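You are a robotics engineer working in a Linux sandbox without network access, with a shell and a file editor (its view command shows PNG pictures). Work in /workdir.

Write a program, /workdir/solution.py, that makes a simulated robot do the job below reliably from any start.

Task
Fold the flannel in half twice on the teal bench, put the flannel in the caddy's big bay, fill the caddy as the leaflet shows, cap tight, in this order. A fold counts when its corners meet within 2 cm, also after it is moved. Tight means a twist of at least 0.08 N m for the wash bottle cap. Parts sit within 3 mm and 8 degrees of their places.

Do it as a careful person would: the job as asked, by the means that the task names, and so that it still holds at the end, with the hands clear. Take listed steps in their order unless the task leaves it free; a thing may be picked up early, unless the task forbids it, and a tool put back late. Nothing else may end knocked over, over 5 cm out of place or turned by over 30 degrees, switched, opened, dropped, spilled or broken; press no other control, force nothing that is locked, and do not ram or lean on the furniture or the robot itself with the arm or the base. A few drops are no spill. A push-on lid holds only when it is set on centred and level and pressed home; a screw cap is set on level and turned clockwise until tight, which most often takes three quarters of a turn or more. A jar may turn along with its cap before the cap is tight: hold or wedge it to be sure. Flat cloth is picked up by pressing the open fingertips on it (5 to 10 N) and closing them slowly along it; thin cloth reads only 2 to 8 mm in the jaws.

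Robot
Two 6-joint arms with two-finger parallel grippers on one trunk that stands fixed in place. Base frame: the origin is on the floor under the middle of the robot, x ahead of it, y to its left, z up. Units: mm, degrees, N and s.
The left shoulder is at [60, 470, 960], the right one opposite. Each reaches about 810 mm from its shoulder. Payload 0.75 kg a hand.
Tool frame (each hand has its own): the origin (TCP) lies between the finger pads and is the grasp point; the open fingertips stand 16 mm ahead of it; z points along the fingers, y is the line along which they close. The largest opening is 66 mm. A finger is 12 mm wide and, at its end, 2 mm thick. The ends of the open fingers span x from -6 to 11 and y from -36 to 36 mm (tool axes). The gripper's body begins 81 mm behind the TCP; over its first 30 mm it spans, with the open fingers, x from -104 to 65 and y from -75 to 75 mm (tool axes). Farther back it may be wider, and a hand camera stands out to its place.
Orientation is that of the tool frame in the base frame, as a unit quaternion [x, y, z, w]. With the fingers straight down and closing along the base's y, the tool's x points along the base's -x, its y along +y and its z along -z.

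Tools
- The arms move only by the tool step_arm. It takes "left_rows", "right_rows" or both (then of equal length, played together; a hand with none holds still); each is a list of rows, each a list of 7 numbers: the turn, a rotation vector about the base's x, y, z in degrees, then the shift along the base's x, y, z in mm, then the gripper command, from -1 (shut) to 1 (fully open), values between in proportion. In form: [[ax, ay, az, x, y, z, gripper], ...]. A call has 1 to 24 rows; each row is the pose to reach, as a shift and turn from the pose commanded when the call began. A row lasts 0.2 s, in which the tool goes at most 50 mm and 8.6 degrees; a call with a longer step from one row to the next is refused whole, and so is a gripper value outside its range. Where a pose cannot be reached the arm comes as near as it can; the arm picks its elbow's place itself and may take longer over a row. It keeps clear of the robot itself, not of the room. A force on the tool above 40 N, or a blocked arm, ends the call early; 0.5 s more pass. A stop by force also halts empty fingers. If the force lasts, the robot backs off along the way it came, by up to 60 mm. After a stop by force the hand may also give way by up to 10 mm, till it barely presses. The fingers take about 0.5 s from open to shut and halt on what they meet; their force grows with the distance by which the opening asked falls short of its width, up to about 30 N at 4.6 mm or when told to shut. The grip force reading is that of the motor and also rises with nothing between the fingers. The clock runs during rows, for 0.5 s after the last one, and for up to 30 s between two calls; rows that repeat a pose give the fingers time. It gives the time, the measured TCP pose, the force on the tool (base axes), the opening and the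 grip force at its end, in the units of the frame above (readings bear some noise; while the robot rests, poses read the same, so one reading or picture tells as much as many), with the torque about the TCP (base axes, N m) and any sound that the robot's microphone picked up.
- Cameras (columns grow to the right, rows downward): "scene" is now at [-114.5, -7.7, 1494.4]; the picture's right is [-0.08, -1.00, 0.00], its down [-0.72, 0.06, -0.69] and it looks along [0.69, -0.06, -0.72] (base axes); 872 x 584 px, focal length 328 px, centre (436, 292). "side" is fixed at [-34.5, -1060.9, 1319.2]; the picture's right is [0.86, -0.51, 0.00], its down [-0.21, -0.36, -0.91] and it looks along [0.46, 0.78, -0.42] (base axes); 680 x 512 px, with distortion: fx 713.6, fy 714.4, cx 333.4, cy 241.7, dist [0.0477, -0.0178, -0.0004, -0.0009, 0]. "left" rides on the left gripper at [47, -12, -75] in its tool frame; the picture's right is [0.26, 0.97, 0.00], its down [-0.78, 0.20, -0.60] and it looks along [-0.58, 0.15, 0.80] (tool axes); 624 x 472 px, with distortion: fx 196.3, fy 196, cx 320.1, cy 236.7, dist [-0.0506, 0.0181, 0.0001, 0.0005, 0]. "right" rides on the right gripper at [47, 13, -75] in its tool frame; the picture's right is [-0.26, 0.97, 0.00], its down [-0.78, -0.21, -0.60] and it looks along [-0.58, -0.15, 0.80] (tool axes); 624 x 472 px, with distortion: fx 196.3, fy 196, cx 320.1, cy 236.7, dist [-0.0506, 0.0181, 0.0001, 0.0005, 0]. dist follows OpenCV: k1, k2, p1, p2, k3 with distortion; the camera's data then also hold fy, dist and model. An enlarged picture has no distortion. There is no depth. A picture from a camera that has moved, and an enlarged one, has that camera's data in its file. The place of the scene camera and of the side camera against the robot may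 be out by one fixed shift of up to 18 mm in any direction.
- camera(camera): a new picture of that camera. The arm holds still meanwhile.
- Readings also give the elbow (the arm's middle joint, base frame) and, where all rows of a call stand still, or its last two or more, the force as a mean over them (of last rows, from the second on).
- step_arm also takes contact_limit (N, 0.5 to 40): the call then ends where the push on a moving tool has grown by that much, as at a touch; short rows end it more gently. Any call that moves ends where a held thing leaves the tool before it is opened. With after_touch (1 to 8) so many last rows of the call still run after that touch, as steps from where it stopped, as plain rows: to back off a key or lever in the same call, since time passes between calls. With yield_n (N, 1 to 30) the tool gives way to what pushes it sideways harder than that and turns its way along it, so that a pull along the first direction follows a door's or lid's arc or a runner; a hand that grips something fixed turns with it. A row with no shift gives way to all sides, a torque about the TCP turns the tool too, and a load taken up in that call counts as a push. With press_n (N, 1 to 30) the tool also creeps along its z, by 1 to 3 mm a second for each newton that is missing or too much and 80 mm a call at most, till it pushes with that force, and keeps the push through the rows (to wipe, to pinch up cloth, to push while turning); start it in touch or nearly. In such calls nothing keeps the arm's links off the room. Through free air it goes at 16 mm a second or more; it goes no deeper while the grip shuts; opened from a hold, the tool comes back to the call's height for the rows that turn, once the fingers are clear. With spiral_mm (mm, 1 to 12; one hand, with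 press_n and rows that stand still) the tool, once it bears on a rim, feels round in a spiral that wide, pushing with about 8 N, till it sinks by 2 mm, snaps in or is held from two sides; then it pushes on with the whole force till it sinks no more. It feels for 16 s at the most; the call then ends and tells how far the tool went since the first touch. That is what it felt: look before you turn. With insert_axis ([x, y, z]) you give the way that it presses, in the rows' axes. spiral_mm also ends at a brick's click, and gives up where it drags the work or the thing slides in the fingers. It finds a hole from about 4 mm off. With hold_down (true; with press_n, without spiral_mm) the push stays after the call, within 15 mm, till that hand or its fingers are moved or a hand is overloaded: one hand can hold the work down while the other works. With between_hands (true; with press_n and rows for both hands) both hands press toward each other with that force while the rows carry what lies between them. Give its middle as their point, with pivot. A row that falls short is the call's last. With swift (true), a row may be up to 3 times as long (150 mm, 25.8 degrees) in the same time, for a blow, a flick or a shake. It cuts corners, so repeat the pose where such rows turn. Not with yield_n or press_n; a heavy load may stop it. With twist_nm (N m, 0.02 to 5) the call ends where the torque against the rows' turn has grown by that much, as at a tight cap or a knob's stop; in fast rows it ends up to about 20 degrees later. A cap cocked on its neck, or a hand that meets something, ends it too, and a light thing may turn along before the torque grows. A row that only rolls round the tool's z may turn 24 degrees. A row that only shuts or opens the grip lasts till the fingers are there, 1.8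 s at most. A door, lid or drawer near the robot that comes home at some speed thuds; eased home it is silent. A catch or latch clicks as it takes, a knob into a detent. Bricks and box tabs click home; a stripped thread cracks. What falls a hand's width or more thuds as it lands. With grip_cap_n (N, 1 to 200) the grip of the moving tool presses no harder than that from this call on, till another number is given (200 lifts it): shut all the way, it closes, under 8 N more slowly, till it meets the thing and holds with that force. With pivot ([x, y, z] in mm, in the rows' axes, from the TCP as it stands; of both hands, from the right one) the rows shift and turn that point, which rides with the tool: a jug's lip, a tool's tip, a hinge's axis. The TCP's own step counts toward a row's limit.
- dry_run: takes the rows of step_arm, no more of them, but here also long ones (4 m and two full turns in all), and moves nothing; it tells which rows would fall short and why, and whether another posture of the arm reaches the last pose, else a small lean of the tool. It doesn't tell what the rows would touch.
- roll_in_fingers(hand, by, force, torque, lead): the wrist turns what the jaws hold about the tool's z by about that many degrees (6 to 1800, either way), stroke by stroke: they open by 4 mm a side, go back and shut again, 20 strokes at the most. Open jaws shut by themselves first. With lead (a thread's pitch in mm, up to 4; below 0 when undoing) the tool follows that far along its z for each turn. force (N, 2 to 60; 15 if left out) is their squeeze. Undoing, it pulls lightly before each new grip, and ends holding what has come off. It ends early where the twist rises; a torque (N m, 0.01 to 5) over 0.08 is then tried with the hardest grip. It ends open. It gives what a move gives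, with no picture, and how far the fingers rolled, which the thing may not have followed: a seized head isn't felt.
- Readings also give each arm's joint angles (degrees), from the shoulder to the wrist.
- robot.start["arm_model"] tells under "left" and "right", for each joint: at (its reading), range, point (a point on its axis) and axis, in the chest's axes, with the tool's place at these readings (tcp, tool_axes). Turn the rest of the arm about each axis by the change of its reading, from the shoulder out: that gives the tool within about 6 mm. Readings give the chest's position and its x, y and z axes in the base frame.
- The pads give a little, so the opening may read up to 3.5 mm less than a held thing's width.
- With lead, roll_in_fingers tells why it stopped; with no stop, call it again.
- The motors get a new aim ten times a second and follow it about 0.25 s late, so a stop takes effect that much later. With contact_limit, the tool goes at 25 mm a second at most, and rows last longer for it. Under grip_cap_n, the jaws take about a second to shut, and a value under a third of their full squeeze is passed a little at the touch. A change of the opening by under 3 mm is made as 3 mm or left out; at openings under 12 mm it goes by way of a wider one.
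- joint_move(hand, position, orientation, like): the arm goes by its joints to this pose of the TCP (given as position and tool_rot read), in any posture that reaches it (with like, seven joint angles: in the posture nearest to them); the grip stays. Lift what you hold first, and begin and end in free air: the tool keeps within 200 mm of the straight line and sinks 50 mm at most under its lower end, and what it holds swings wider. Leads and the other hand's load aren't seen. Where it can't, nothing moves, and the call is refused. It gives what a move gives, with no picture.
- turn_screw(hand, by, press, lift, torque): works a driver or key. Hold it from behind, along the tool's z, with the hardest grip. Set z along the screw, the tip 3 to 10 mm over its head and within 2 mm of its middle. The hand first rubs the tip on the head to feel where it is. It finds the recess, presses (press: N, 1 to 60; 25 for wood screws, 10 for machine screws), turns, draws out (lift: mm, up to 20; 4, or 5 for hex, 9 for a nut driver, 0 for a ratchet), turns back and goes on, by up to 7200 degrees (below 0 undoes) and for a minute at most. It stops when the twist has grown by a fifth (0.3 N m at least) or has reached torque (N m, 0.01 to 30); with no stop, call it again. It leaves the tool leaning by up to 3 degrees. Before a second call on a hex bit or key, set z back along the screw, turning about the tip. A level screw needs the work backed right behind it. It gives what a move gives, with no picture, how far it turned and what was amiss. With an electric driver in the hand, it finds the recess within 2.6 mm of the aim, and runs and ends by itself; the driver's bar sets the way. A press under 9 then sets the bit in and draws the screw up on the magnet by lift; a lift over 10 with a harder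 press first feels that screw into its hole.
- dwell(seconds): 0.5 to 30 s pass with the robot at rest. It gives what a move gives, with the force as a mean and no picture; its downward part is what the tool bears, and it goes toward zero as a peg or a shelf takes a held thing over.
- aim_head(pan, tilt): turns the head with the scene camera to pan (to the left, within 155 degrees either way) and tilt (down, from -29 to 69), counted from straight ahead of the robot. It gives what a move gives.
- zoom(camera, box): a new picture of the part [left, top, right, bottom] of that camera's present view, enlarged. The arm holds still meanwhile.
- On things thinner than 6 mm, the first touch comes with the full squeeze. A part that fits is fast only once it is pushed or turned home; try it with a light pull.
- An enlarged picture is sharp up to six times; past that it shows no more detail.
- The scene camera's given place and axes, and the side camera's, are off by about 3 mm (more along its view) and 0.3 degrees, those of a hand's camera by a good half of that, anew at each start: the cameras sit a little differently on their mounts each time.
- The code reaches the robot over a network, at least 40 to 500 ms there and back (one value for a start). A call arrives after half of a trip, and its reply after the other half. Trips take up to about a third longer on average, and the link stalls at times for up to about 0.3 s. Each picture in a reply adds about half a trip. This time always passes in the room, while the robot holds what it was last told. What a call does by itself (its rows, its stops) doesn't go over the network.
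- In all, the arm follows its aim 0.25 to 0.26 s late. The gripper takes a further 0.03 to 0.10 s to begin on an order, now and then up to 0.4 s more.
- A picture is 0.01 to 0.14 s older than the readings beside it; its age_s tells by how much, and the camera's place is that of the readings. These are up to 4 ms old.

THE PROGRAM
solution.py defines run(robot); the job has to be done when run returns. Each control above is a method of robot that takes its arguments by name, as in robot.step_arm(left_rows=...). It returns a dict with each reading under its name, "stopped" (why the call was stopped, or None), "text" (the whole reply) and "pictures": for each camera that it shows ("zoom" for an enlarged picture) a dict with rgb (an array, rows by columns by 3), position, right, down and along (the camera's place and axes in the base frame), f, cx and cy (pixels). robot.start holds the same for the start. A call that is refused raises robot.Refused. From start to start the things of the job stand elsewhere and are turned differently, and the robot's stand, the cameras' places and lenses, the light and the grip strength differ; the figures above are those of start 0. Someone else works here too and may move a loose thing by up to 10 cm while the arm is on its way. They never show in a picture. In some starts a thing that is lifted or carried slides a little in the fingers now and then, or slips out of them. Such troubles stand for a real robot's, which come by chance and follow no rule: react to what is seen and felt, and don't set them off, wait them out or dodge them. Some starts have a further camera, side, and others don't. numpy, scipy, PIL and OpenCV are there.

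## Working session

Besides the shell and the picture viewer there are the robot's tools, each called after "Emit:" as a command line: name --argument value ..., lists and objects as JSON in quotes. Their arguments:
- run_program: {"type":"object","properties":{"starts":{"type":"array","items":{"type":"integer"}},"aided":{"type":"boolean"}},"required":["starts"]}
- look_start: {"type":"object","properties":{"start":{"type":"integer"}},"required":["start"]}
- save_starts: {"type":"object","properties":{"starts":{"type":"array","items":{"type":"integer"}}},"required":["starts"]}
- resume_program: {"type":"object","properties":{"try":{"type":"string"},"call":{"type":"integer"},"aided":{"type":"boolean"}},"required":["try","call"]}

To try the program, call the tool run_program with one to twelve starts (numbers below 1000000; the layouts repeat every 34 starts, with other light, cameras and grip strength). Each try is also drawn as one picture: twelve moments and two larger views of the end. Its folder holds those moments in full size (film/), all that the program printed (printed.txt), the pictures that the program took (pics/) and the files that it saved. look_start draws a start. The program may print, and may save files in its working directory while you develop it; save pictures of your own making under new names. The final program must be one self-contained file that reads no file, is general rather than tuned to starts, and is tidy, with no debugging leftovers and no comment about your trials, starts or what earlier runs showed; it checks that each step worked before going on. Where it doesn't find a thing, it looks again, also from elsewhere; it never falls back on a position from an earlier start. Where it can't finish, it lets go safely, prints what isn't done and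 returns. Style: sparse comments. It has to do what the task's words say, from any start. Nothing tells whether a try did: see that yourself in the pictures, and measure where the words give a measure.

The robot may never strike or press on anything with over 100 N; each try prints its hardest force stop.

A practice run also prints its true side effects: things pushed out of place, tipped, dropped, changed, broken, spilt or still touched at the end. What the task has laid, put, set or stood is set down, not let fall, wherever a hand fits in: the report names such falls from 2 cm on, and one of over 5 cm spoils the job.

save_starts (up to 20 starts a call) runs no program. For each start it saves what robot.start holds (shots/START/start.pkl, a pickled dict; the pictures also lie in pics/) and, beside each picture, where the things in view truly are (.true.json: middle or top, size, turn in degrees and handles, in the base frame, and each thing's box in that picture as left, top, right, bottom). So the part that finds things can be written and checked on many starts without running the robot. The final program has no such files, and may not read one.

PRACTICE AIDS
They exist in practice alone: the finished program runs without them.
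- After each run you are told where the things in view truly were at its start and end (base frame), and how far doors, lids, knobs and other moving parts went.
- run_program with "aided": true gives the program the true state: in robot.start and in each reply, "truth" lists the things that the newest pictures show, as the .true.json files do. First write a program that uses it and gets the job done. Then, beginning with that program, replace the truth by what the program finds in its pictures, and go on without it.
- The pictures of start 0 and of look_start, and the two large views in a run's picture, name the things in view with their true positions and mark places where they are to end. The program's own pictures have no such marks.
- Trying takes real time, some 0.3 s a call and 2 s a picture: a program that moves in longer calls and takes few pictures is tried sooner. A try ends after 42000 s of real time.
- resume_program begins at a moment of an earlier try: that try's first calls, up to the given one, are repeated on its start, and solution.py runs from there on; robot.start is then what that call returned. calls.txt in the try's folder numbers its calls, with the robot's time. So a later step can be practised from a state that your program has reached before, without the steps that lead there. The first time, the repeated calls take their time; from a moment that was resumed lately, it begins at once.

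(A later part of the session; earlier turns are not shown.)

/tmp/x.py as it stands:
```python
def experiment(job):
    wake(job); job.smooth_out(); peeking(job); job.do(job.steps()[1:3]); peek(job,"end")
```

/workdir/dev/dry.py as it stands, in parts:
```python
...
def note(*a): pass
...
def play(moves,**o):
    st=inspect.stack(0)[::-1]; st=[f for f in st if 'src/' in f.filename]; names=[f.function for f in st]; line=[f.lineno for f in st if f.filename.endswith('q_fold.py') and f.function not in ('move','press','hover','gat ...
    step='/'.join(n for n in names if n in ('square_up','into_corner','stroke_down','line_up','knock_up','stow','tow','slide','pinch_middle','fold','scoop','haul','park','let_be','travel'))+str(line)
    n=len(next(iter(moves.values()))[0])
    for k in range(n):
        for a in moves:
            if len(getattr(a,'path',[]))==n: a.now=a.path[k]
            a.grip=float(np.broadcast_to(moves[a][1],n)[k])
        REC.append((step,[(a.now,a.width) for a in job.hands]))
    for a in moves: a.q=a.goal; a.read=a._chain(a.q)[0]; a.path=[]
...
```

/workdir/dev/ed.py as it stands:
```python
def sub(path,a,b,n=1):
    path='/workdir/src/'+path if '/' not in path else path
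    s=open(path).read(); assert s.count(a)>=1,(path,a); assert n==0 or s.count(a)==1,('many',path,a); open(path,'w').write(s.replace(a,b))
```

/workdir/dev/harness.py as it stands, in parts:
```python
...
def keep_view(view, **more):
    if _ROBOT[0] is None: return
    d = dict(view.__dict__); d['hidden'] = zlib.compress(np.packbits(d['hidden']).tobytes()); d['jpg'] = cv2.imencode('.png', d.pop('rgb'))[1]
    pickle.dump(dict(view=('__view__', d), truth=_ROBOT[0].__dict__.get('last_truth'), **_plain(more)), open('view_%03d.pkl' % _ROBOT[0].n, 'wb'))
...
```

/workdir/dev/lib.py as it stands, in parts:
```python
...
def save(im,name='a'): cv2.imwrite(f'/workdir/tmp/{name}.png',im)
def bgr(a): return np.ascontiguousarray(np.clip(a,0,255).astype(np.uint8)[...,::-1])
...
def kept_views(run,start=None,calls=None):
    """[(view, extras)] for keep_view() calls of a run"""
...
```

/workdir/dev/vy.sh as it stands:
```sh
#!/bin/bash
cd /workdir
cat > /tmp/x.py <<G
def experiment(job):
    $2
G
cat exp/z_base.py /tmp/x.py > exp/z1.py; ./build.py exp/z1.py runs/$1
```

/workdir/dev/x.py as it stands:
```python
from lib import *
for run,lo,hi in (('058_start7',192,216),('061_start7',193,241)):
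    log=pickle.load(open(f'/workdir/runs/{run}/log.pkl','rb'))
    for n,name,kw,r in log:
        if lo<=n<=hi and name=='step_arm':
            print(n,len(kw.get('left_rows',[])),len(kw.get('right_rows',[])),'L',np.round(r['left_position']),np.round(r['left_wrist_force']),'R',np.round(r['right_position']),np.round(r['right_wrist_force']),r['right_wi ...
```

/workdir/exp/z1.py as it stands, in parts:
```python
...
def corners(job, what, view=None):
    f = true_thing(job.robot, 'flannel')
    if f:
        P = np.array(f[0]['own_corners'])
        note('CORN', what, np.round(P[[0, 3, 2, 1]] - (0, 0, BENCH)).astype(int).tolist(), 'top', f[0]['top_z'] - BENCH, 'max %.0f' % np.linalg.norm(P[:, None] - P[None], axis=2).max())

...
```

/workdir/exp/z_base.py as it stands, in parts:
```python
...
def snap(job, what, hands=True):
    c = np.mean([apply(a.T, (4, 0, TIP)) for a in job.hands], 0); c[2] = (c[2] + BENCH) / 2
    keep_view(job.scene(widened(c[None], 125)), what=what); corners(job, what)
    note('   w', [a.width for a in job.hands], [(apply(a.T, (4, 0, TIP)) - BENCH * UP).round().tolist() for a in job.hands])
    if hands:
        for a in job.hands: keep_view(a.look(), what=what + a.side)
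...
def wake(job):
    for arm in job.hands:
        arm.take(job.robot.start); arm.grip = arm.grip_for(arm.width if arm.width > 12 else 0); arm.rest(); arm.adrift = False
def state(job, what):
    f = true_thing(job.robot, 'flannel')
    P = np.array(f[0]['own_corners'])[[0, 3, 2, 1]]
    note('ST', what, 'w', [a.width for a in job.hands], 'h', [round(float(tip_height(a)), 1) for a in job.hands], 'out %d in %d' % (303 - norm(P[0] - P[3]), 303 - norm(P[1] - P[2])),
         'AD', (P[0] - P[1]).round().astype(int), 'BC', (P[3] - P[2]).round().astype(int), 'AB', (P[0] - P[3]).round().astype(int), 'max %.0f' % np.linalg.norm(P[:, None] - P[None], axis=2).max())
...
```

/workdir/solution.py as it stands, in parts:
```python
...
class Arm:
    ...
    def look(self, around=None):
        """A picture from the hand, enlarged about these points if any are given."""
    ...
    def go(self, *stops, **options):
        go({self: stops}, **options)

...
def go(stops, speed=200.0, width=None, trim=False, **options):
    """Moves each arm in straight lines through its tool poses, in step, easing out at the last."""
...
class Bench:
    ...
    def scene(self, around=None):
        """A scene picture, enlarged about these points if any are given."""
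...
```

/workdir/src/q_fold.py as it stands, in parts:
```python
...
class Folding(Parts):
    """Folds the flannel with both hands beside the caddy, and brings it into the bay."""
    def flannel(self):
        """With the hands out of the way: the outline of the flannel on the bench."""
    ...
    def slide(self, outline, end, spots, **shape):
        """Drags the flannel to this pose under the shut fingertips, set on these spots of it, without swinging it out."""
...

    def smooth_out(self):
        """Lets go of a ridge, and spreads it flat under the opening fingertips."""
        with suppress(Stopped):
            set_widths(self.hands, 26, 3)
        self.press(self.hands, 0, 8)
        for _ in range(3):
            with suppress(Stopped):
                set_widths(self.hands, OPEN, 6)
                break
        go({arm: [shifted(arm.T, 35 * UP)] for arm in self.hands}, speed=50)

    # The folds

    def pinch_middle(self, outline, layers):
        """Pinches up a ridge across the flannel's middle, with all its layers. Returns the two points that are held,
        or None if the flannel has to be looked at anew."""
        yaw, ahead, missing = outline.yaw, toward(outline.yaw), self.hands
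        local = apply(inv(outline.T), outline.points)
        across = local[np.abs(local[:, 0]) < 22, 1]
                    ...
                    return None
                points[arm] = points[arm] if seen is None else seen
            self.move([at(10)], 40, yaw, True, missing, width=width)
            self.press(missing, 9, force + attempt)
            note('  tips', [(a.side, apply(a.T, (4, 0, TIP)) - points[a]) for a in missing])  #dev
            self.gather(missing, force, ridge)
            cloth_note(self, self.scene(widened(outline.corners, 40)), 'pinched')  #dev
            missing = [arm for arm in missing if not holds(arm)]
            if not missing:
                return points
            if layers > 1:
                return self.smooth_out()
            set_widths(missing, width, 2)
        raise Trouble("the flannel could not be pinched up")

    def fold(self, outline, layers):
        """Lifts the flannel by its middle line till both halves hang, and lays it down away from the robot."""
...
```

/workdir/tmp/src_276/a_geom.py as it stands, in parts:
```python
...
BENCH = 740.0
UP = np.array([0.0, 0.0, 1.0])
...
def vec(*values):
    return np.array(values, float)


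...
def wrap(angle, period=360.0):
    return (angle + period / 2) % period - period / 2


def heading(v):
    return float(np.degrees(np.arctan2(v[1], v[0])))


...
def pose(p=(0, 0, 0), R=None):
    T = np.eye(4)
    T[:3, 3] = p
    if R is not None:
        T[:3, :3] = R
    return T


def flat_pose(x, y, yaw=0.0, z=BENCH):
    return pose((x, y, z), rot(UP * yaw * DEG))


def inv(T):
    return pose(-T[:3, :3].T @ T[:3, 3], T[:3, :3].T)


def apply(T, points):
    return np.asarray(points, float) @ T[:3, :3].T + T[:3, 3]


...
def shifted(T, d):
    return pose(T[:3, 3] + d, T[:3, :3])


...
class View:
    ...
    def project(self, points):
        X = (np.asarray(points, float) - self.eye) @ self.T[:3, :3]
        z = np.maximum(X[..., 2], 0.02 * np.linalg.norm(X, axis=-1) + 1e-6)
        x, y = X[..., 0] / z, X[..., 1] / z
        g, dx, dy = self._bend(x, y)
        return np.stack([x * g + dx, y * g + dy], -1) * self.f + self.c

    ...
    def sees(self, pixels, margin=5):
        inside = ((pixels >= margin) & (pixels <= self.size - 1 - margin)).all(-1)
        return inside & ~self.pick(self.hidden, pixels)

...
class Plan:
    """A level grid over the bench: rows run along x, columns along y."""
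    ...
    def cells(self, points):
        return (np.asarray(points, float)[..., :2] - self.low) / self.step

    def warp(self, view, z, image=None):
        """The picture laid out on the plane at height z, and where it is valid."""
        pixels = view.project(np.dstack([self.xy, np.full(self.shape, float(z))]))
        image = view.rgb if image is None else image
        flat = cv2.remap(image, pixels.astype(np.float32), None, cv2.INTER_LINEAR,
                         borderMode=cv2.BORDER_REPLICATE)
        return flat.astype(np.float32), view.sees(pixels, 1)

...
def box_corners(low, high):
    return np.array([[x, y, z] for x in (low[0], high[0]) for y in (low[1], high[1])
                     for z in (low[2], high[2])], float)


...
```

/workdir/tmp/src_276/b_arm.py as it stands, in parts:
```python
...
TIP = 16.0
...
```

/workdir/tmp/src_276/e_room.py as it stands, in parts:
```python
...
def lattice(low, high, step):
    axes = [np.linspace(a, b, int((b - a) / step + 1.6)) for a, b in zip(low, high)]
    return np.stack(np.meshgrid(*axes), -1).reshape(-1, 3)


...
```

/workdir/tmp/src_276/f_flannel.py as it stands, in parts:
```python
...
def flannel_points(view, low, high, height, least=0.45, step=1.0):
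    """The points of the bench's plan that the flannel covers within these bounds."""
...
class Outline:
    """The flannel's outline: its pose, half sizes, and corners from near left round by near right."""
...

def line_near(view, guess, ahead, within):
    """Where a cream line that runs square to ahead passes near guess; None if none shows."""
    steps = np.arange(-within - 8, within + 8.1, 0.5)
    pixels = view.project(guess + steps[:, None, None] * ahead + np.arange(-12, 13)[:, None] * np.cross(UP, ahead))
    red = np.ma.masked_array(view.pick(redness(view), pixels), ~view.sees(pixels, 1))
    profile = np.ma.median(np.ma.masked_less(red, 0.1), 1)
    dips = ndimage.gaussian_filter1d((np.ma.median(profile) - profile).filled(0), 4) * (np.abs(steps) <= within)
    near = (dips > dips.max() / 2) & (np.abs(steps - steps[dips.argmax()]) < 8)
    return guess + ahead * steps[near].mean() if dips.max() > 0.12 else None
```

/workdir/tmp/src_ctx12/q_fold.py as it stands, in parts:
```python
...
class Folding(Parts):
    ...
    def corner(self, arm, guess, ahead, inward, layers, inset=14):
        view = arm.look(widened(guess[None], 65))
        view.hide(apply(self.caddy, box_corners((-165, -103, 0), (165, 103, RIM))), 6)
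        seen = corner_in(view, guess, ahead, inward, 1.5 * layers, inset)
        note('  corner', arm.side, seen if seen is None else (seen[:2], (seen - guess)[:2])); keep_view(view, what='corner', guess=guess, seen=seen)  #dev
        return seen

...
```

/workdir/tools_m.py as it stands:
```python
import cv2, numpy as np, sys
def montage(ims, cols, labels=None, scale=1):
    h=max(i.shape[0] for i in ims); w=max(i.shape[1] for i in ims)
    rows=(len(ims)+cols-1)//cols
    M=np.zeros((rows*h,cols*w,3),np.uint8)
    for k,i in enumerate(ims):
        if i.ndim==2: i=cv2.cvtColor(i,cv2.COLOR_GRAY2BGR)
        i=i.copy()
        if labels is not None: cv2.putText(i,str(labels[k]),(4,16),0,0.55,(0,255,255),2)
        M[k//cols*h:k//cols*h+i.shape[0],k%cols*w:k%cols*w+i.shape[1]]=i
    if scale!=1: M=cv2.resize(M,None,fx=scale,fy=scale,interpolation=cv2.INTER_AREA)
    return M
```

View /workdir/tmp/a.png

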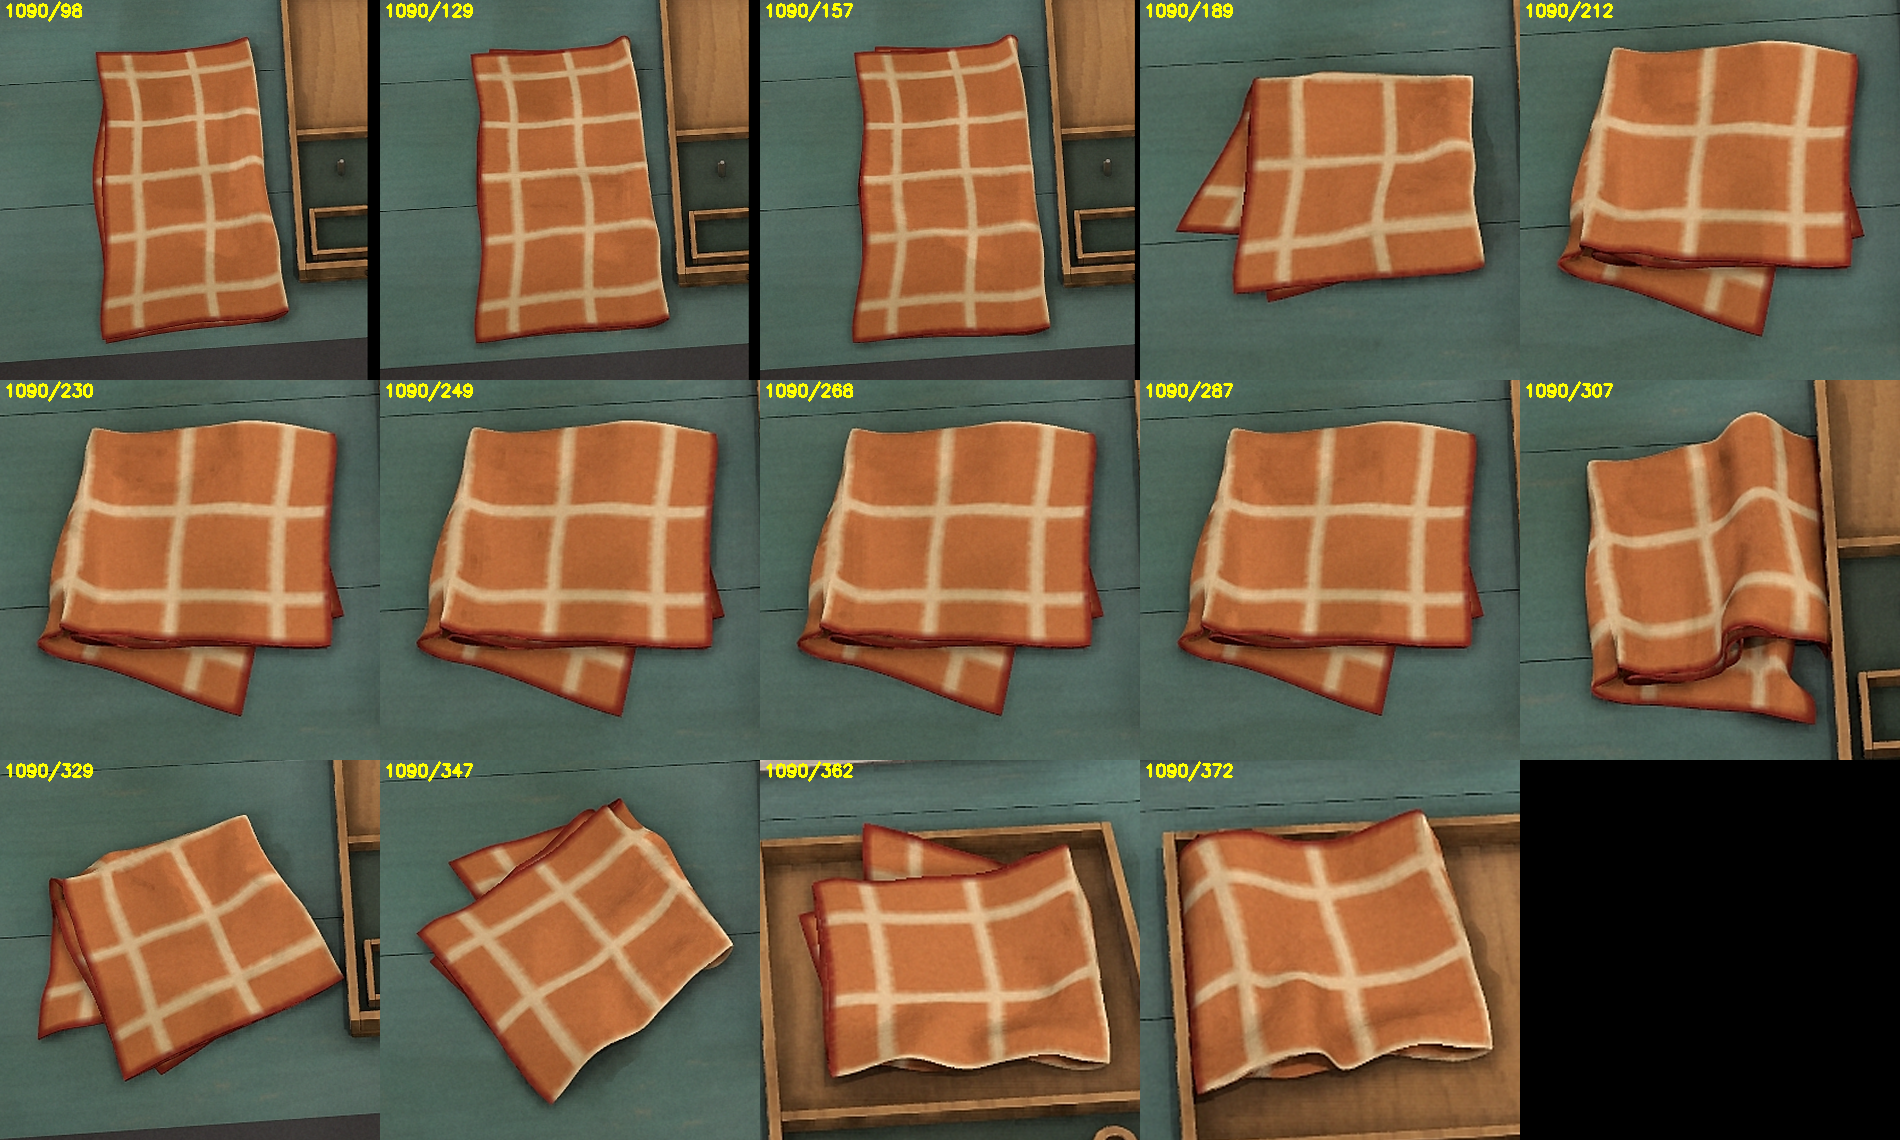

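```bash
cd /workdir/runs && for r in 2[45]?_start1084 26?_start1084; do echo "== $r"; grep -E "^ *[0-9. ]*ST|ST " $r/printed.txt | cut -c1-150 | head -16; done 2>/dev/null | head -120
```

```text
== 246_start1084
== 247_start1084
== 248_start1084
== 251_start1084
== 252_start1084
== 253_start1084
== 254_start1084
== 255_start1084
== 256_start1084
== 257_start1084
== 258_start1084
== 259_start1084
== 260_start1084
== 267_start1084
```

```bash
cd /workdir/runs && ls 258_start1084; for r in 25[1-9]_start1084 26?_start1084; do echo "== $r"; grep -h "ST " $r/*.txt | cut -c1-140 | head -12; done 2>/dev/null | head -120
```

```text
calls.txt
film
film.png
log.pkl
notes.txt
pics
printed.txt
solution.py
view_032.pkl
view_033.pkl
view_034.pkl
view_036.pkl
view_037.pkl
view_038.pkl
view_040.pkl
view_041.pkl
view_042.pkl
== 251_start1084
== 252_start1084
== 253_start1084
== 254_start1084
== 255_start1084
== 256_start1084
== 257_start1084
[32 205s] ST to13 w [11.2, 12.0] h [2.0, 1.4] out 36 in 32 AD [-2 10  2] BC [3 3 1] AB [264  34   1] max 270
[33 207s] ST to9 w [9.0, 8.5] h [1.9, 1.9] out 54 in 33 AD [-22  24   0] BC [2 3 1] AB [244  48  -1] max 269
[37 210s] ST to5 w [6.2, 4.8] h [2.6, 2.7] out 53 in 33 AD [-22  25   0] BC [2 2 1] AB [244  51  -1] max 269
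[42 217s] ST hung w [6.2, 4.5] h [154.1, 154.4] out 274 in 294 AD [ 4 18 11] BC [-5  1  4] AB [11 25  9] max 30
[49 227s] ST laid w [28.2, 28.0] h [67.5, 68.0] out 269 in 296 AD [16 22  0] BC [1 0 2] AB [19 27 -3] max 34
== 258_start1084
[35 206s] ST to13 w [11.2, 12.0] h [2.1, 1.4] out 35 in 32 AD [-1 10  2] BC [3 3 1] AB [265  33   1] max 270
[39 209s] ST to9 w [12.5, 8.8] h [2.7, 1.9] out 54 in 32 AD [-24  26   0] BC [2 3 1] AB [243  50  -1] max 270
== 259_start1084
[33 206s] ST up w [21.0, 20.8] h [6.6, 5.3] out 31 in 29 AD [ 1 10  2] BC [4 4 1] AB [270  27   1] max 276
[34 208s] ST to5 w [4.0, 5.0] h [6.5, 6.3] out 32 in 30 AD [ 1 10  2] BC [3 5 1] AB [269  31   1] max 274
[36 216s] ST hung w [4.0, 5.0] h [155.1, 154.3] out 283 in 294 AD [ 4 16  5] BC [-3  8  8] AB [12 15 -1] max 26
[40 226s] ST laid w [28.0, 28.0] h [69.4, 67.8] out 276 in 295 AD [15 18 -1] BC [2 4 2] AB [18 19 -3] max 30
== 260_start1084
[33 206s] ST up w [21.0, 20.8] h [6.6, 5.3] out 31 in 29 AD [ 1 10  2] BC [4 4 1] AB [270  27   1] max 276
[34 208s] ST to0 w [3.5, 2.8] h [6.5, 6.8] out 33 in 30 AD [ 0 10  2] BC [3 5 1] AB [268  31   1] max 273
[36 214s] ST hung w [3.5, 2.8] h [154.9, 154.6] out 284 in 288 AD [4 6 3] BC [-1  6  6] AB [16  9 -2] max 22
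[40 222s] ST laid w [27.8, 27.8] h [69.0, 68.1] out 279 in 297 AD [13 15 -1] BC [1 2 2] AB [17 16 -3] max 25
== 267_start1084
[31 206s] ST first w [4.0, 2.8] h [2.4, 2.6] out 61 in 31 AD [-32  29   0] BC [3 3 1] AB [235  55  -1] max 272
[32 208s] ST to26 w [26.0, 25.8] h [2.2, 2.1] out 54 in 23 AD [-33  29   0] BC [2 2 1] AB [243  52  -1] max 279
[36 212s] ST pressed w [26.0, 25.8] h [1.1, -0.4] out 54 in 22 AD [-33  29   0] BC [3 3 1] AB [243  51  -1] max 280
[37 214s] ST to66 w [66.0, 65.8] h [1.5, -0.4] out 48 in 16 AD [-34  26   0] BC [1 2 1] AB [250  50  -1] max 286
[38 216s] ST up w [66.0, 66.0] h [34.0, 32.7] out 47 in 16 AD [-34  27   0] BC [1 2 1] AB [250  52  -1] max 286
[69 270s] ST laid w [28.5, 27.8] h [67.9, 67.8] out 278 in 248 AD [20 34  0] BC [-1  4  1] AB [  8 -23  -1] max 58
```

```bash
cd /workdir/runs && for r in 24[89]_start* 25[0-6]_start* 26[1-6]_start1083 275_start1083; do echo "== $r $(grep -A3 '^def experiment' $r/solution.py | tail -n +2 | head -2 | tr -s ' ' | tr '\n' ' ' | cut -c1-230)"; grep -h "ST " $r/notes.txt | cut -c1-130 | head -7; done 2>/dev/null | head -120
```

```text
== 248_start1084  wake(job); fold_from_pinch(job) 
== 249_start1083  wake(job); fold_from_pinch(job) 
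== 250_start1083  wake(job); fold_from_pinch(job) 
== 251_start1084  revive(job); job.square_up(); job.stow() 
== 252_start1084  wake(job); snap(job, "s"); note([a.value("wrist_force") for a in job.hands], [tip_height(a) for a in job.hands], job.robot.start.get("stopped")) 
== 253_start1084  wake(job); snap(job, "s"); note([a.value("wrist_force") for a in job.hands], [tip_height(a) for a in job.hands], job.robot.start.get("stopped")) 
== 254_start1084  wake(job); snap(job, "s"); note([a.value("wrist_force") for a in job.hands], [tip_height(a) for a in job.hands], job.robot.start.get("stopped")) 
== 255_start1084  wake(job); widths(job, 17, 13, 13); widths(job, 9, 9); widths(job, 5, 5); lay(job) 
== 256_start1084  wake(job); widths(job, 14, 7, 0, grip_cap_n=6); lay(job) 
== 261_start1083  wake(job); close_up(job, "21"); state(job, "start"); tips_to(job, 6); widths(job, 15, 10, 5, 5); close_up(job, "5"); lay(job) 
[34 259s] ST start w [19.2, 21.4] h [2.4, 1.7] out 34 in 32 AD [4 9 2] BC [6 6 0] AB [268  10   2] max 274
[37 264s] ST up w [19.2, 22.2] h [5.7, 6.2] out 20 in 21 AD [5 9 2] BC [5 6 0] AB [282   3   2] max 287
[39 277s] ST to5 w [4.6, 4.2] h [5.6, 6.0] out 32 in 17 AD [0 9 1] BC [15 12  2] AB [270  -8  -1] max 285
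[44 285s] ST hung w [4.6, 4.0] h [154.3, 152.9] out 180 in 72 AD [-31  48   0] BC [77 38  1] AB [121 -20  -1] max 231
[48 294s] ST laid w [27.6, 27.8] h [68.4, 70.0] out 193 in 74 AD [-42  44   0] BC [76 34  0] AB [109 -13   0] max 228
== 262_start1083  wake(job); widths(job, 17, 13); close_up(job, "13"); tips_to(job, 5); widths(job, 6, 0); close_up(job, "0"); lay(job) 
[32 261s] ST to13 w [12.4, 12.4] h [3.2, 1.5] out 34 in 32 AD [3 8 2] BC [5 6 0] AB [268   6   2] max 273
[38 266s] ST up w [12.4, 12.4] h [6.5, 6.3] out 23 in 20 AD [2 9 2] BC [5 6 0] AB [279   0   2] max 284
[39 268s] ST to0 w [2.0, 8.0] h [6.5, 5.8] out 34 in 19 AD [ 0 11  1] BC [15 11  2] AB [268  -6  -1] max 283
[44 276s] ST hung w [2.0, 8.0] h [161.4, 160.5] out 281 in 215 AD [-56 154  24] BC [-19  89  32] AB [20 -2 -8] max 176
[48 285s] ST laid w [28.0, 28.0] h [75.7, 80.8] out 294 in 196 AD [-47 163  -1] BC [24 96  1] AB [ 8 -4 -1] max 176
== 263_start1083  wake(job); note([a.value("wrist_force") for a in job.hands], [np.degrees(a.T[2, 1]) for a in job.hands]); close_up(job, "50"); state(job, "50"); widths(job, 43); close_up(job, "43"); widths(job, 36); close_up(job, "36"); widths(j
[34 256s] ST 50 w [50.2, 49.6] h [0.9, -0.1] out 3 in 4 AD [ 5 11  2] BC [5 6 0] AB [298  26   2] max 305
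[35 258s] ST to43 w [41.2, 43.2] h [1.1, -0.3] out 15 in 13 AD [ 4 11  2] BC [6 6 0] AB [287  18   2] max 294
[39 262s] ST to36 w [34.2, 34.0] h [1.1, -0.3] out 21 in 20 AD [ 4 10  2] BC [5 6 0] AB [281  17   2] max 287
[43 264s] ST to28 w [27.6, 27.2] h [1.0, -0.3] out 30 in 29 AD [4 9 2] BC [5 6 0] AB [272  16   2] max 278
== 264_start1083  wake(job); repinch(job); lay(job) 
[34 261s] ST first w [2.4, 6.2] h [5.4, 2.4] out 43 in 35 AD [2 8 2] BC [11  8  1] AB [259   0   1] max 270
[35 264s] ST to30 w [30.4, 6.2] h [6.2, 2.4] out 34 in 26 AD [1 8 2] BC [9 8 1] AB [268   1   1] max 277
[42 270s] ST pressed w [30.4, 6.2] h [1.4, 2.7] out 28 in 22 AD [1 8 1] BC [7 8 1] AB [274   6   0] max 281
[46 276s] ST second w [3.0, 6.2] h [5.0, 2.7] out 82 in 37 AD [-34  38   0] BC [11  6  1] AB [220  17  -1] max 265
[51 284s] ST hung w [3.0, 2.8] h [158.2, 162.7] out 259 in 254 AD [ 2 36 18] BC [ 0 -2  9] AB [42 13  0] max 50
[55 293s] ST laid w [27.8, 27.8] h [71.8, 77.8] out 276 in 254 AD [28 44  0] BC [9 1 1] AB [26 -5 -1] max 52
== 265_start1083  wake(job); widths(job, 14, 7, 0, arms=[job.right]); tips_to(job, 5, [job.left]); close_up(job, "up"); widths(job, 14, 7, 0, arms=[job.left]); close_up(job, "0"); lay(job) 
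[32 262s] ST to0 w [19.2, 6.2] h [2.5, 1.9] out 32 in 29 AD [2 7 2] BC [5 6 0] AB [270   2   2] max 275
[35 265s] ST up w [19.2, 6.2] h [6.3, 1.9] out 34 in 30 AD [2 7 2] BC [7 6 1] AB [268   1   1] max 275
[39 268s] ST to0 w [2.6, 6.2] h [7.0, 2.8] out 84 in 33 AD [-29  37   0] BC [22 11  0] AB [218   8   0] max 270
[44 276s] ST hung w [2.4, 2.8] h [160.5, 162.4] out 266 in 262 AD [-2 33 16] BC [ 1  4 13] AB [34 14  0] max 44
[48 285s] ST laid w [27.6, 27.8] h [75.0, 78.5] out 277 in 265 AD [29 41  0] BC [15  6  1] AB [25 -1 -1] max 50
== 266_start1083  wake(job); spread_out(job); again(job) 
[31 261s] ST first w [2.4, 6.2] h [5.5, 1.9] out 42 in 35 AD [2 8 2] BC [10  8  1] AB [260   0   1] max 270
[32 263s] ST to26 w [26.4, 26.2] h [5.6, 1.8] out 23 in 15 AD [1 9 1] BC [9 8 1] AB [279   3   0] max 288
[37 268s] ST pressed w [26.4, 26.0] h [1.5, 0.2] out 23 in 15 AD [ 0 11  1] BC [8 8 1] AB [279   5   0] max 287
[38 276s] ST to66 w [66.0, 66.0] h [1.7, -0.1] out 9 in 1 AD [-1 11  1] BC [7 6 1] AB [293   6   0] max 301
[39 277s] ST up w [66.0, 66.0] h [38.8, 37.6] out 9 in 2 AD [ 0 12  1] BC [7 6 1] AB [293   7   0] max 300
[70 340s] ST laid w [27.6, 28.0] h [71.5, 76.8] out 265 in 276 AD [15 14 -2] BC [4 9 0] AB [27 26  0] max 47
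== 275_start1083  wake(job); job.smooth_out(); peeking(job); job.do(job.steps()[1:3]); peek(job,"end") 
```

```bash
cd /workdir/dev && cat km.py; python3 km.py 3 620 248:pinched,pinchedleft,pinchedright,h160,back,backright
```

```text
# km.py cols w RUN[:sel,sel] ... : kept views of several runs
from lib import *
cols,w=int(sys.argv[1]),int(sys.argv[2]); ims=[];names=[]
for a in sys.argv[3:]:
    r,*sel=a.split(':'); sel=sel[0].split(',') if sel else None
    r,*s=r.split('_'); d=run_dir(int(r),int(s[0])) if s else run_dir(int(r))
    for v,k in kept_views(int(r),int(d.split('start')[-1]),None):
        if sel and k.get('what') not in sel and str(int(k['file'][-7:-4])) not in sel: continue
        ims.append(cv2.resize(bgr(v.rgb),(w,int(w*.7)),interpolation=cv2.INTER_AREA)); names.append(r+' '+k['file'][-7:-4]+' '+str(k.get('what')))
save(montage(ims,cols,names,1.0)); print(len(ims))
6
```

View /workdir/tmp/a.png

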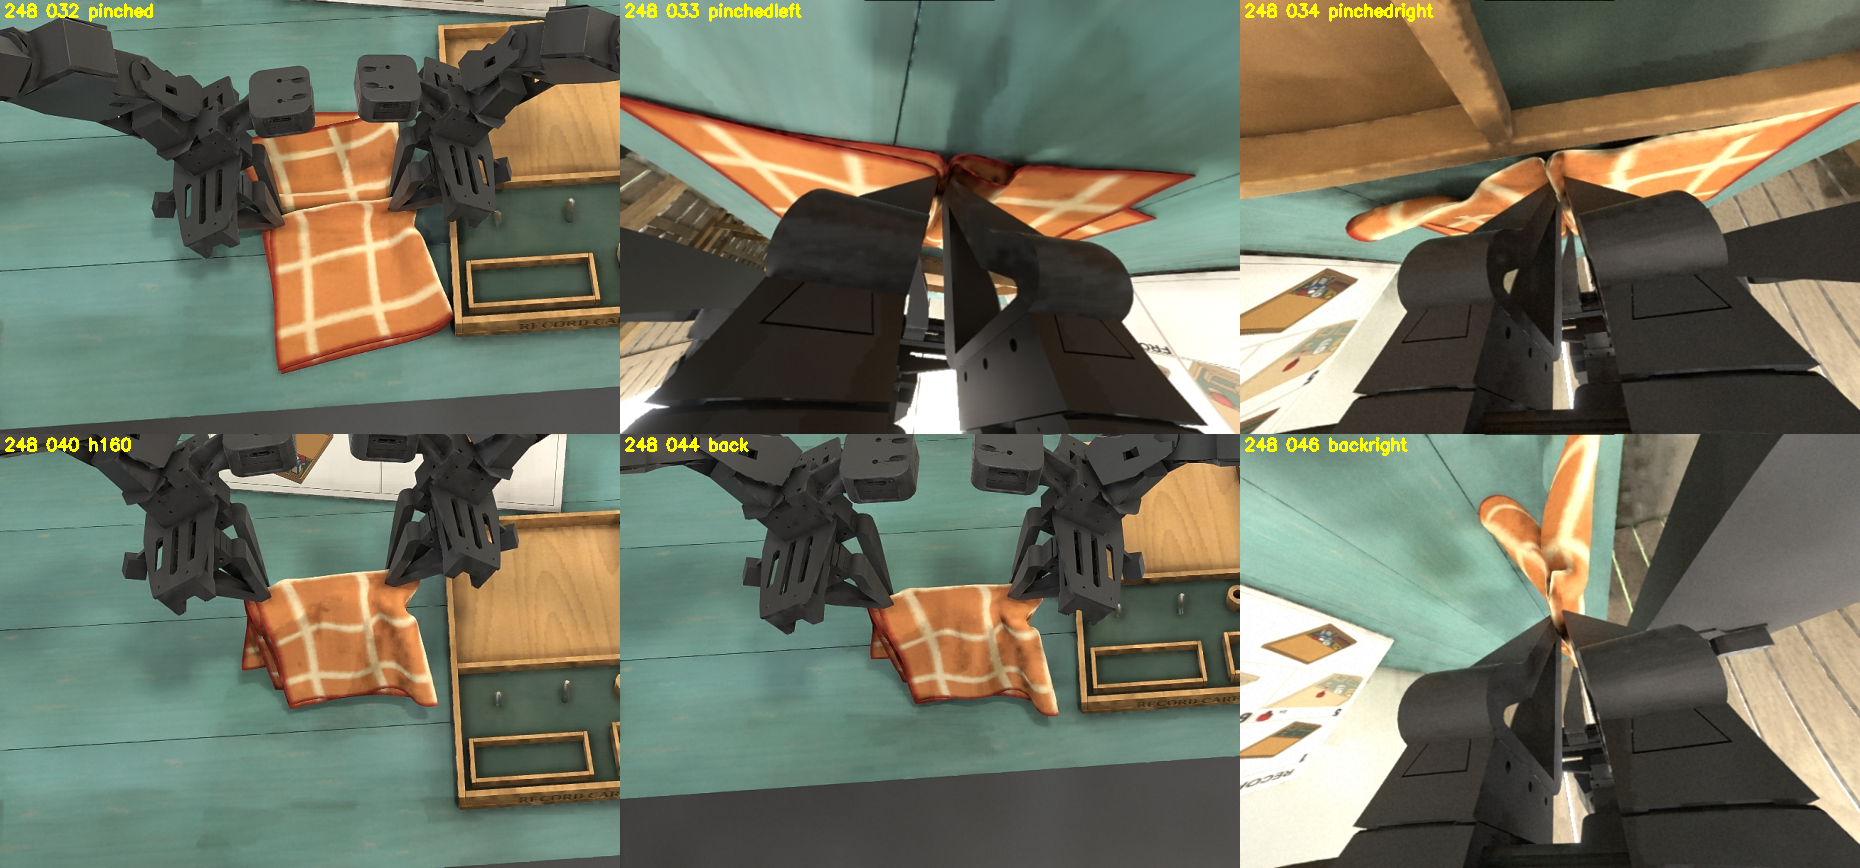

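```bash
cd /workdir/dev && cat > /tmp/e.py <<'E'
from ed import sub
sub('f_flannel.py', '''def line_near(''', '''def stray_corner(points, T, end):
    """For the halved flannel at T with its open side to the left, at its far (1) or near (-1) end:
    the corner that lies farthest out, and the way from it to the one that reaches farthest along."""
    local = apply(inv(T), points)
    outer, longer = local[(local @ np.transpose([(0.4 * end, 1, 0), (end, 0.4, 0)])).argmax(0)]
    return outer, longer - outer


def line_near(''')
E
python3 - < /tmp/e.py; cat lib.py | head -40; grep -n "class Plan" -A22 ../src/*.py | cut -d- -f3- | head -40; grep -n "def sees" -A8 ../src/*.py; grep -n "def look" -A14 ../src/b_arm.py
```

```text
import sys,glob,os,json,pickle,time
sys.path.insert(0,'/workdir')
from tools_m import montage
for _f in sorted(glob.glob('/workdir/src/[a-y]_*.py')): exec(compile(open(_f).read(),_f,'exec'))
np.set_printoptions(linewidth=200,suppress=True,precision=2)
def load_pic(path):
    d=json.load(open(path[:-4]+'.json')); d['rgb']=np.ascontiguousarray(cv2.imread(path)[...,::-1]); return d
def shot(k): return pickle.load(open(f'/workdir/shots/{k}/start.pkl','rb'))
def truth(k):
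    T={}
    for f in glob.glob(f'/workdir/shots/{k}/pics/*.true.json'):
        for th in json.load(open(f))['things']: T[(th['name'],tuple(th.get('centre',th.get('top'))))]=th
    return list(T.values())
def save(im,name='a'): cv2.imwrite(f'/workdir/tmp/{name}.png',im)
def bgr(a): return np.ascontiguousarray(np.clip(a,0,255).astype(np.uint8)[...,::-1])
def dots(view,px,K=2,box=None,im=None,col=(255,255,255)):
    box=np.array(box if box is not None else [0,0,*view.size]).astype(int)
    if im is None: im=cv2.resize(bgr(view.rgb[box[1]:box[3],box[0]:box[2]]),None,fx=K,fy=K,interpolation=cv2.INTER_CUBIC)
    for u in px: cv2.circle(im,tuple(int(a) for a in (u-box[:2]+.5)*K),1,col,-1)
    return im
def note(*a): print(*a)
def load_log(run):
    d=glob.glob(f'/workdir/runs/{run:03d}_*')[0]
    return d,pickle.load(open(d+'/log.pkl','rb'))
def keep_view(*a,**k): pass
def checkpoint(*a): pass
def cloth_note(*a,**k): pass
class Fake:
    pass
def run_dir(run,start=None): return sorted(glob.glob(f'/workdir/runs/{run:03d}_*'+('start%d'%start if start is not None else '')))[0]
def kept_views(run,start=None,calls=None):
    """[(view, extras)] for keep_view() calls of a run"""
    d=run_dir(run,start); pics={}
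    for f in glob.glob(d+'/pics/*.png'):
        j=json.load(open(f[:-4]+'.json')); pics[f]=j
    out=[]
    for f in sorted(glob.glob(d+'/view_*.pkl')):
        if calls is not None and int(f[-7:-4]) not in calls: continue
        k=pickle.load(open(f,'rb')); v=View.__new__(View); v.__dict__.update(k.pop('view')[1])
        if 'jpg' in v.__dict__:
../src/a_geom.py:203:class Plan:
    """A level grid over the bench: rows run along x, columns along y."""

    def __init__(self, low, high, step):
        self.low, self.step = np.asarray(low, float)[:2], step
        self.shape = tuple(np.ceil((np.asarray(high)[:2] - self.low) / step).astype(int) + 1)
        self.xy = self.world(np.stack(np.indices(self.shape), -1))

    def world(self, cells):
        return self.low + np.asarray(cells, float) * self.step

    def cells(self, points):
        return (np.asarray(points, float)[..., :2] - self.low) / self.step

    def warp(self, view, z, image=None):
        """The picture laid out on the plane at height z, and where it is valid."""
        pixels = view.project(np.dstack([self.xy, np.full(self.shape, float(z))]))
        image = view.rgb if image is None else image
        flat = cv2.remap(image, pixels.astype(np.float32), None, cv2.INTER_LINEAR,
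                         borderMode=cv2.BORDER_REPLICATE)
        return flat.astype(np.float32), view.sees(pixels, 1)

    def fill(self, polygon):
../src/a_geom.py:172:    def sees(self, pixels, margin=5):
../src/a_geom.py-173-        inside = ((pixels >= margin) & (pixels <= self.size - 1 - margin)).all(-1)
../src/a_geom.py-174-        return inside & ~self.pick(self.hidden, pixels)
../src/a_geom.py-175-
../src/a_geom.py-176-    def scale(self, point):
../src/a_geom.py-177-        """Pixels to a millimetre at this point."""
../src/a_geom.py-178-        return self.f[0] / max((np.asarray(point) - self.eye) @ self.T[:3, 2], 20.0)
../src/a_geom.py-179-
../src/a_geom.py-180-    def pick(self, image, pixels):
136:    def look(self, around=None):
137-        """A picture from the hand, enlarged about these points if any are given."""
138-        if around is None:
139-            picture = self.robot.camera(camera=self.side)["pictures"][self.side]
140-        else:
141-            box = self.placed(copy.copy(self.wide)).box_about(around)
142-            picture = self.robot.zoom(camera=self.side, box=box)["pictures"]["zoom"]
143-        view = View(picture)
144-        self.mounts = self.mounts[-30:] + [inv(self.read) @ view.told]
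145-        self.read = view.told @ inv(mean_pose(self.mounts))
146-        self.q = self._solve(self.read, self.q, self._chain)
147-        self.placed(view)
148-        for side in (-1, 1):
149-            for part in FINGER:
150-                view.hide(apply(view.tool, (part + vec(0, self.width / 2, 0)) * vec(1, side, 1)))
```

```bash
cd /workdir/dev && cat > st.py <<'E'
from lib import *
ims=[];names=[]
for r,whats in ((248,['pinchedleft']),(249,['pinchedleft']),(250,['pinchedleft']),(252,['sleft']),(253,['sleft']),(254,['sleft']),(266,['flannel']),(267,['flannel']),(275,['flannel'])):
    n=0
    for v,k in kept_views(r):
        if k.get('what') not in whats or n: continue
        n+=1
        if whats[0]=='flannel':
            c=k['seen'].mean(0); low,high=c-190,c+190
            P=flannel_points(v,low,high,5); T=Outline(P).T
        else:
            c=apply(v.tool,(4,0,TIP)); T=flat_pose(c[0],c[1],wrap(heading(v.tool[:3,1]),180)); low,high=c-190,c+190
            P=flannel_points(v,low,high,3)
        plan=Plan(low,high,1); im=bgr(plan.warp(v,BENCH+3)[0]); m=np.zeros(im.shape[:2],bool); ij=plan.cells(P).round().astype(int); m[ij[:,0],ij[:,1]]=1; im[~m]//=3
        for e in (1,-1):
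            o,w=stray_corner(P,T,e); print(r,e,o,w, v.sees(v.project(apply(T,o)),6))
            for p,col in ((o,(0,255,0)),(o+w,(255,255,0))): cv2.circle(im,tuple(plan.cells(apply(T,p)).astype(int)[::-1].tolist()),3,col,-1)
        ims.append(np.ascontiguousarray(im[::-1,::-1])); names.append(str(r))
save(montage(ims,5,names,1.0))
E
python3 st.py
```

```text
248 1 [98.18 41.18  0.  ] [ 29.21 -31.81   0.  ] True
248 -1 [-122.67    9.27    0.  ] [-8.79 -8.23  0.  ] True
249 1 [121.08  22.89   0.  ] [ 1.84 -2.15  0.  ] True
249 -1 [-85.94  43.64   0.  ] [-27.82 -22.96   0.  ] False
250 1 [131.5   11.64   0.  ] [ 2.82 -2.25  0.  ] True
250 -1 [-103.69   31.11    0.  ] [-26.34 -25.81   0.  ] True
252 1 [150.72  18.5    0.  ] [ 0.89 -1.1   0.  ] True
252 -1 [-118.63   19.38    0.  ] [-26.87 -26.36   0.  ] True
253 1 [140.98  23.17   0.  ] [ 0.9  -1.09  0.  ] True
253 -1 [-109.37   21.92    0.  ] [-25.56 -24.59   0.  ] True
254 1 [134.52  21.98   0.  ] [ 0.91 -1.09  0.  ] True
254 -1 [-111.64   20.13    0.  ] [-18.73 -18.39   0.  ] True
266 1 [149.09  71.91   0.  ] [ 0.96 -1.04  0.  ] True
266 -1 [-139.91   77.84    0.  ] [-9.32 -7.62  0.  ] True
267 1 [124.57  77.28   0.  ] [ 28.78 -33.55   0.  ] True
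267 -1 [-125.68   77.17    0.  ] [-3.75 -3.31  0.  ] True
275 1 [148.04  72.34   0.  ] [ 0.96 -1.04  0.  ] True
275 -1 [-138.97   77.92    0.  ] [-9.32 -7.63  0.  ] True
```

View /workdir/tmp/a.png

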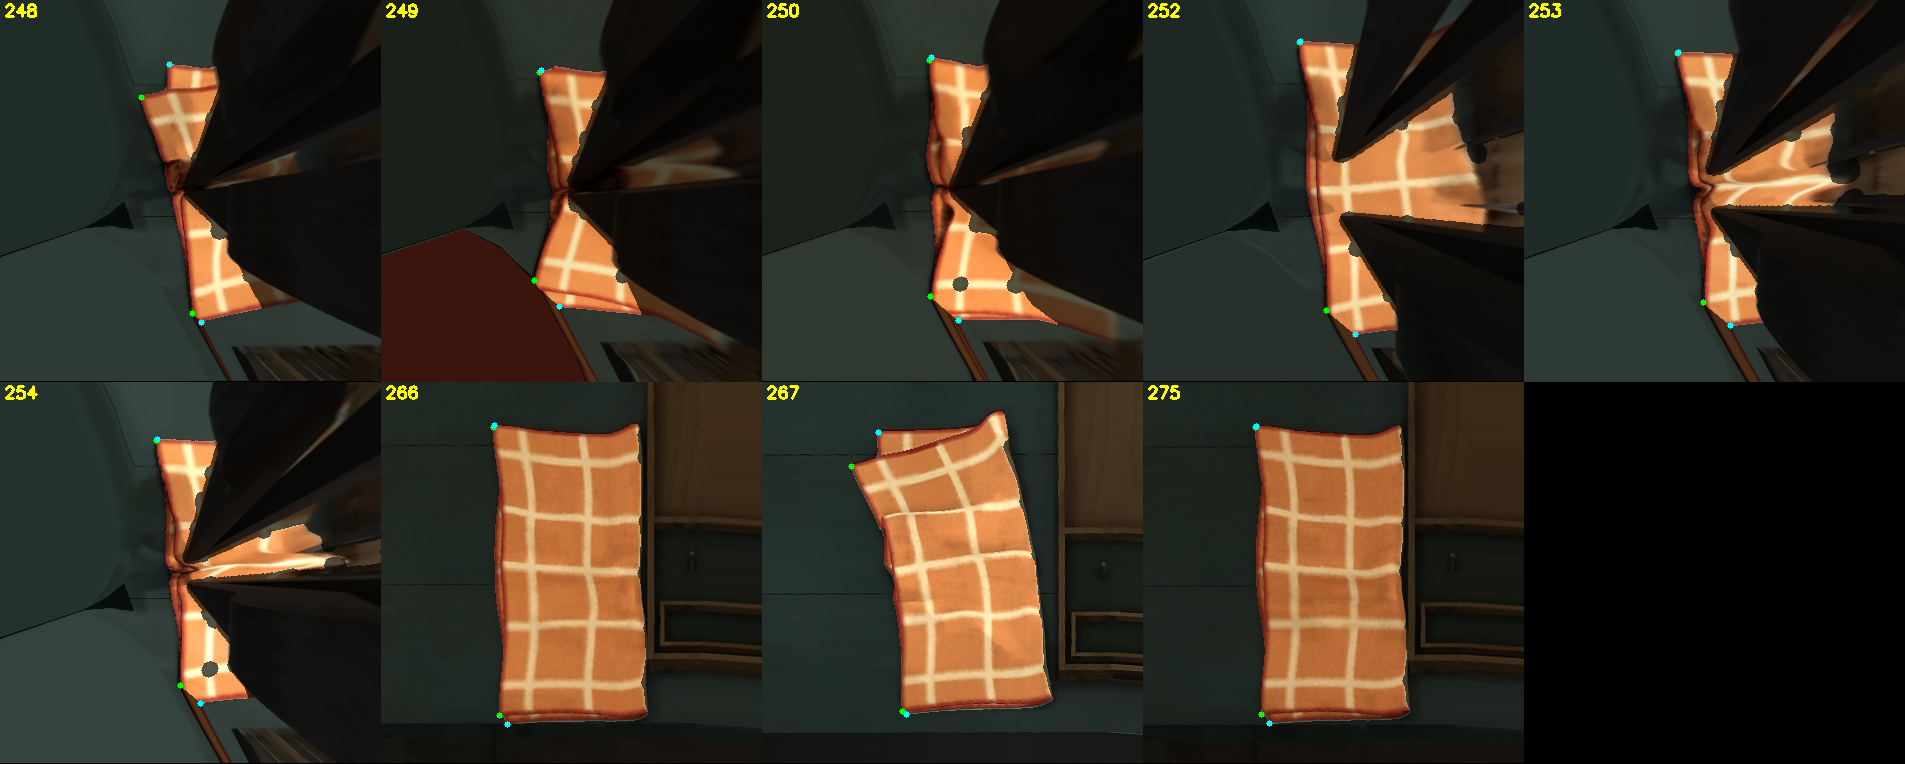

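```bash
cd /workdir/dev && grep -n "def widened" -A4 ../src/a_geom.py; grep -n "def box_corners" -A3 ../src/a_geom.py; cat > /tmp/e.py <<'E'
from ed import sub
sub('f_flannel.py', '''    the corner that lies farthest out, and the way from it to the one that reaches farthest along."""
    local = apply(inv(T), points)
    outer, longer = local[(local @ np.transpose([(0.4 * end, 1, 0), (end, 0.4, 0)])).argmax(0)]
    return outer, longer - outer
''', '''    how far the outer one of its two corners falls short of the longer one, and both of them."""
    local = apply(inv(T), points)
    outer, longer = local[(local @ np.transpose([(0.4 * end, 1, 0), (end, 0.4, 0)])).argmax(0)]
    return abs(longer - outer)[0], outer, longer
''')
sub('q_fold.py', '''    def smooth_out(self):
        """Lets go of a ridge, and spreads it flat under the opening fingertips."""
''', '''    def pleated(self, outline):
        """Whether the pinch has drawn in one layer's corner. The left hand sees the far end, and the head the near one."""
        low, high = outline.corners.min(0) - vec(20, 0, 0), outline.corners.max(0) + vec(20, 50, 0)
        for end, view in ((1, self.left.look()), (-1, self.scene(box_corners(low, high)))):
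            before, now = (stray_corner(points, outline.T, end)[0] for points in (outline.points, flannel_points(view, low, high, 3)))
            note('  stray', end, before, now); keep_view(view, what='stray')  #dev
            if now > max(20, before + 12):
                return True
        return False

    def smooth_out(self):
        """Lets go of a ridge, spreads it flat under the opening fingertips, and pulls a pleat out by its corner."""
''')
sub('q_fold.py', '''        go({arm: [shifted(arm.T, 35 * UP)] for arm in self.hands}, speed=50)
''', '''        go({arm: [shifted(arm.T, 35 * UP)] for arm in self.hands}, speed=50)
        for _ in range(2):
            outline = self.flannel()
            short, outer, longer = max((stray_corner(outline.points, outline.T, end) for end in (1, -1)), key=lambda stray: stray[0])
            note('  pleat', short, outer, longer)  #dev
            if short < 15:
                break
            self.slide(outline, outline.T @ pose(1.2 * (longer - outer)), {self.left: outer - 13 * np.sign(outer) * (1, 1, 0)})
''')
sub('q_fold.py', '''            if not missing:
                return points
            if layers > 1:
                return self.smooth_out()
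''', '''            if layers > 1 and (missing or self.pleated(outline)):
                return self.smooth_out()
            if not missing:
                return points
''')
E
python3 - < /tmp/e.py; grep -h -A3 "^def experiment" ../runs/267_start1084/solution.py ../runs/249_start1083/solution.py; head -3 ../runs/267_start1084/notes.txt; for r in 267_start1084 249_start1083 250_start1083; do grep -n -m1 -i "resum\|from here" ../runs/$r/calls.txt; wc -l < ../runs/$r/calls.txt; done; grep -n "camera" ../runs/249_start1083/calls.txt | tail -14 | head -3; grep -n "camera" ../runs/267_start1084/calls.txt | tail -3
```

```text
231:def widened(points, margin):
232-    return box_corners(points.min(0) - margin, points.max(0) + margin)
233-
234-
235-def box_corners(low, high):
235:def box_corners(low, high):
236-    return np.array([[x, y, z] for x in (low[0], high[0]) for y in (low[1], high[1])
237-                     for z in (low[2], high[2])], float)
238-
def experiment(job):
    wake(job); spread_out(job); again(job)
--
def experiment(job):
    wake(job); fold_from_pinch(job)
[31 206s] ST first w [4.0, 2.8] h [2.4, 2.6] out 61 in 31 AD [-32  29   0] BC [3 3 1] AB [235  55  -1] max 272
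[32 208s] ST to26 w [26.0, 25.8] h [2.2, 2.1] out 54 in 23 AD [-33  29   0] BC [2 2 1] AB [243  52  -1] max 279
[33 209s]   press [('left', '2.5 push 8.0 f 1.4', array([ 1.6, -1.2])), ('right', '0.2 push 8.0 f 0.7', array([2.9, 2.2]))]
137
150
141
27:27 47.8 s camera
29:29 50.9 s camera
127:127 279.6 s camera
29:29 49.0 s camera
108:108 216.3 s camera
109:109 216.7 s camera
```

```bash
cd /workdir && cat >> exp/z_base.py <<'E'
def repair(job, on=True):
    wake(job)
    P = [apply(a.T, (4, 0, TIP)) for a in job.hands]
    T = flat_pose(*np.mean(P, 0)[:2], heading(P[0] - P[1]) - 90)
    outline = Outline(apply(T, lattice((-151, -77, 0), (151, 77, 0), 2)))
    note('pleated', job.pleated(outline)); state(job, 'first')
    flannel = Folding.flannel
    def look(self):
        o = flannel(self); state(job, 'look'); return o
    Folding.flannel = look
    job.smooth_out()
    if on: job.fold(job.flannel(), 2); snap(job, 'laid', False); state(job, 'laid')
E
dev/vy.sh 247_start1084/ck_cal.pkl 'repair(job)'
```

```text
resume at call 31
2504 lines
```

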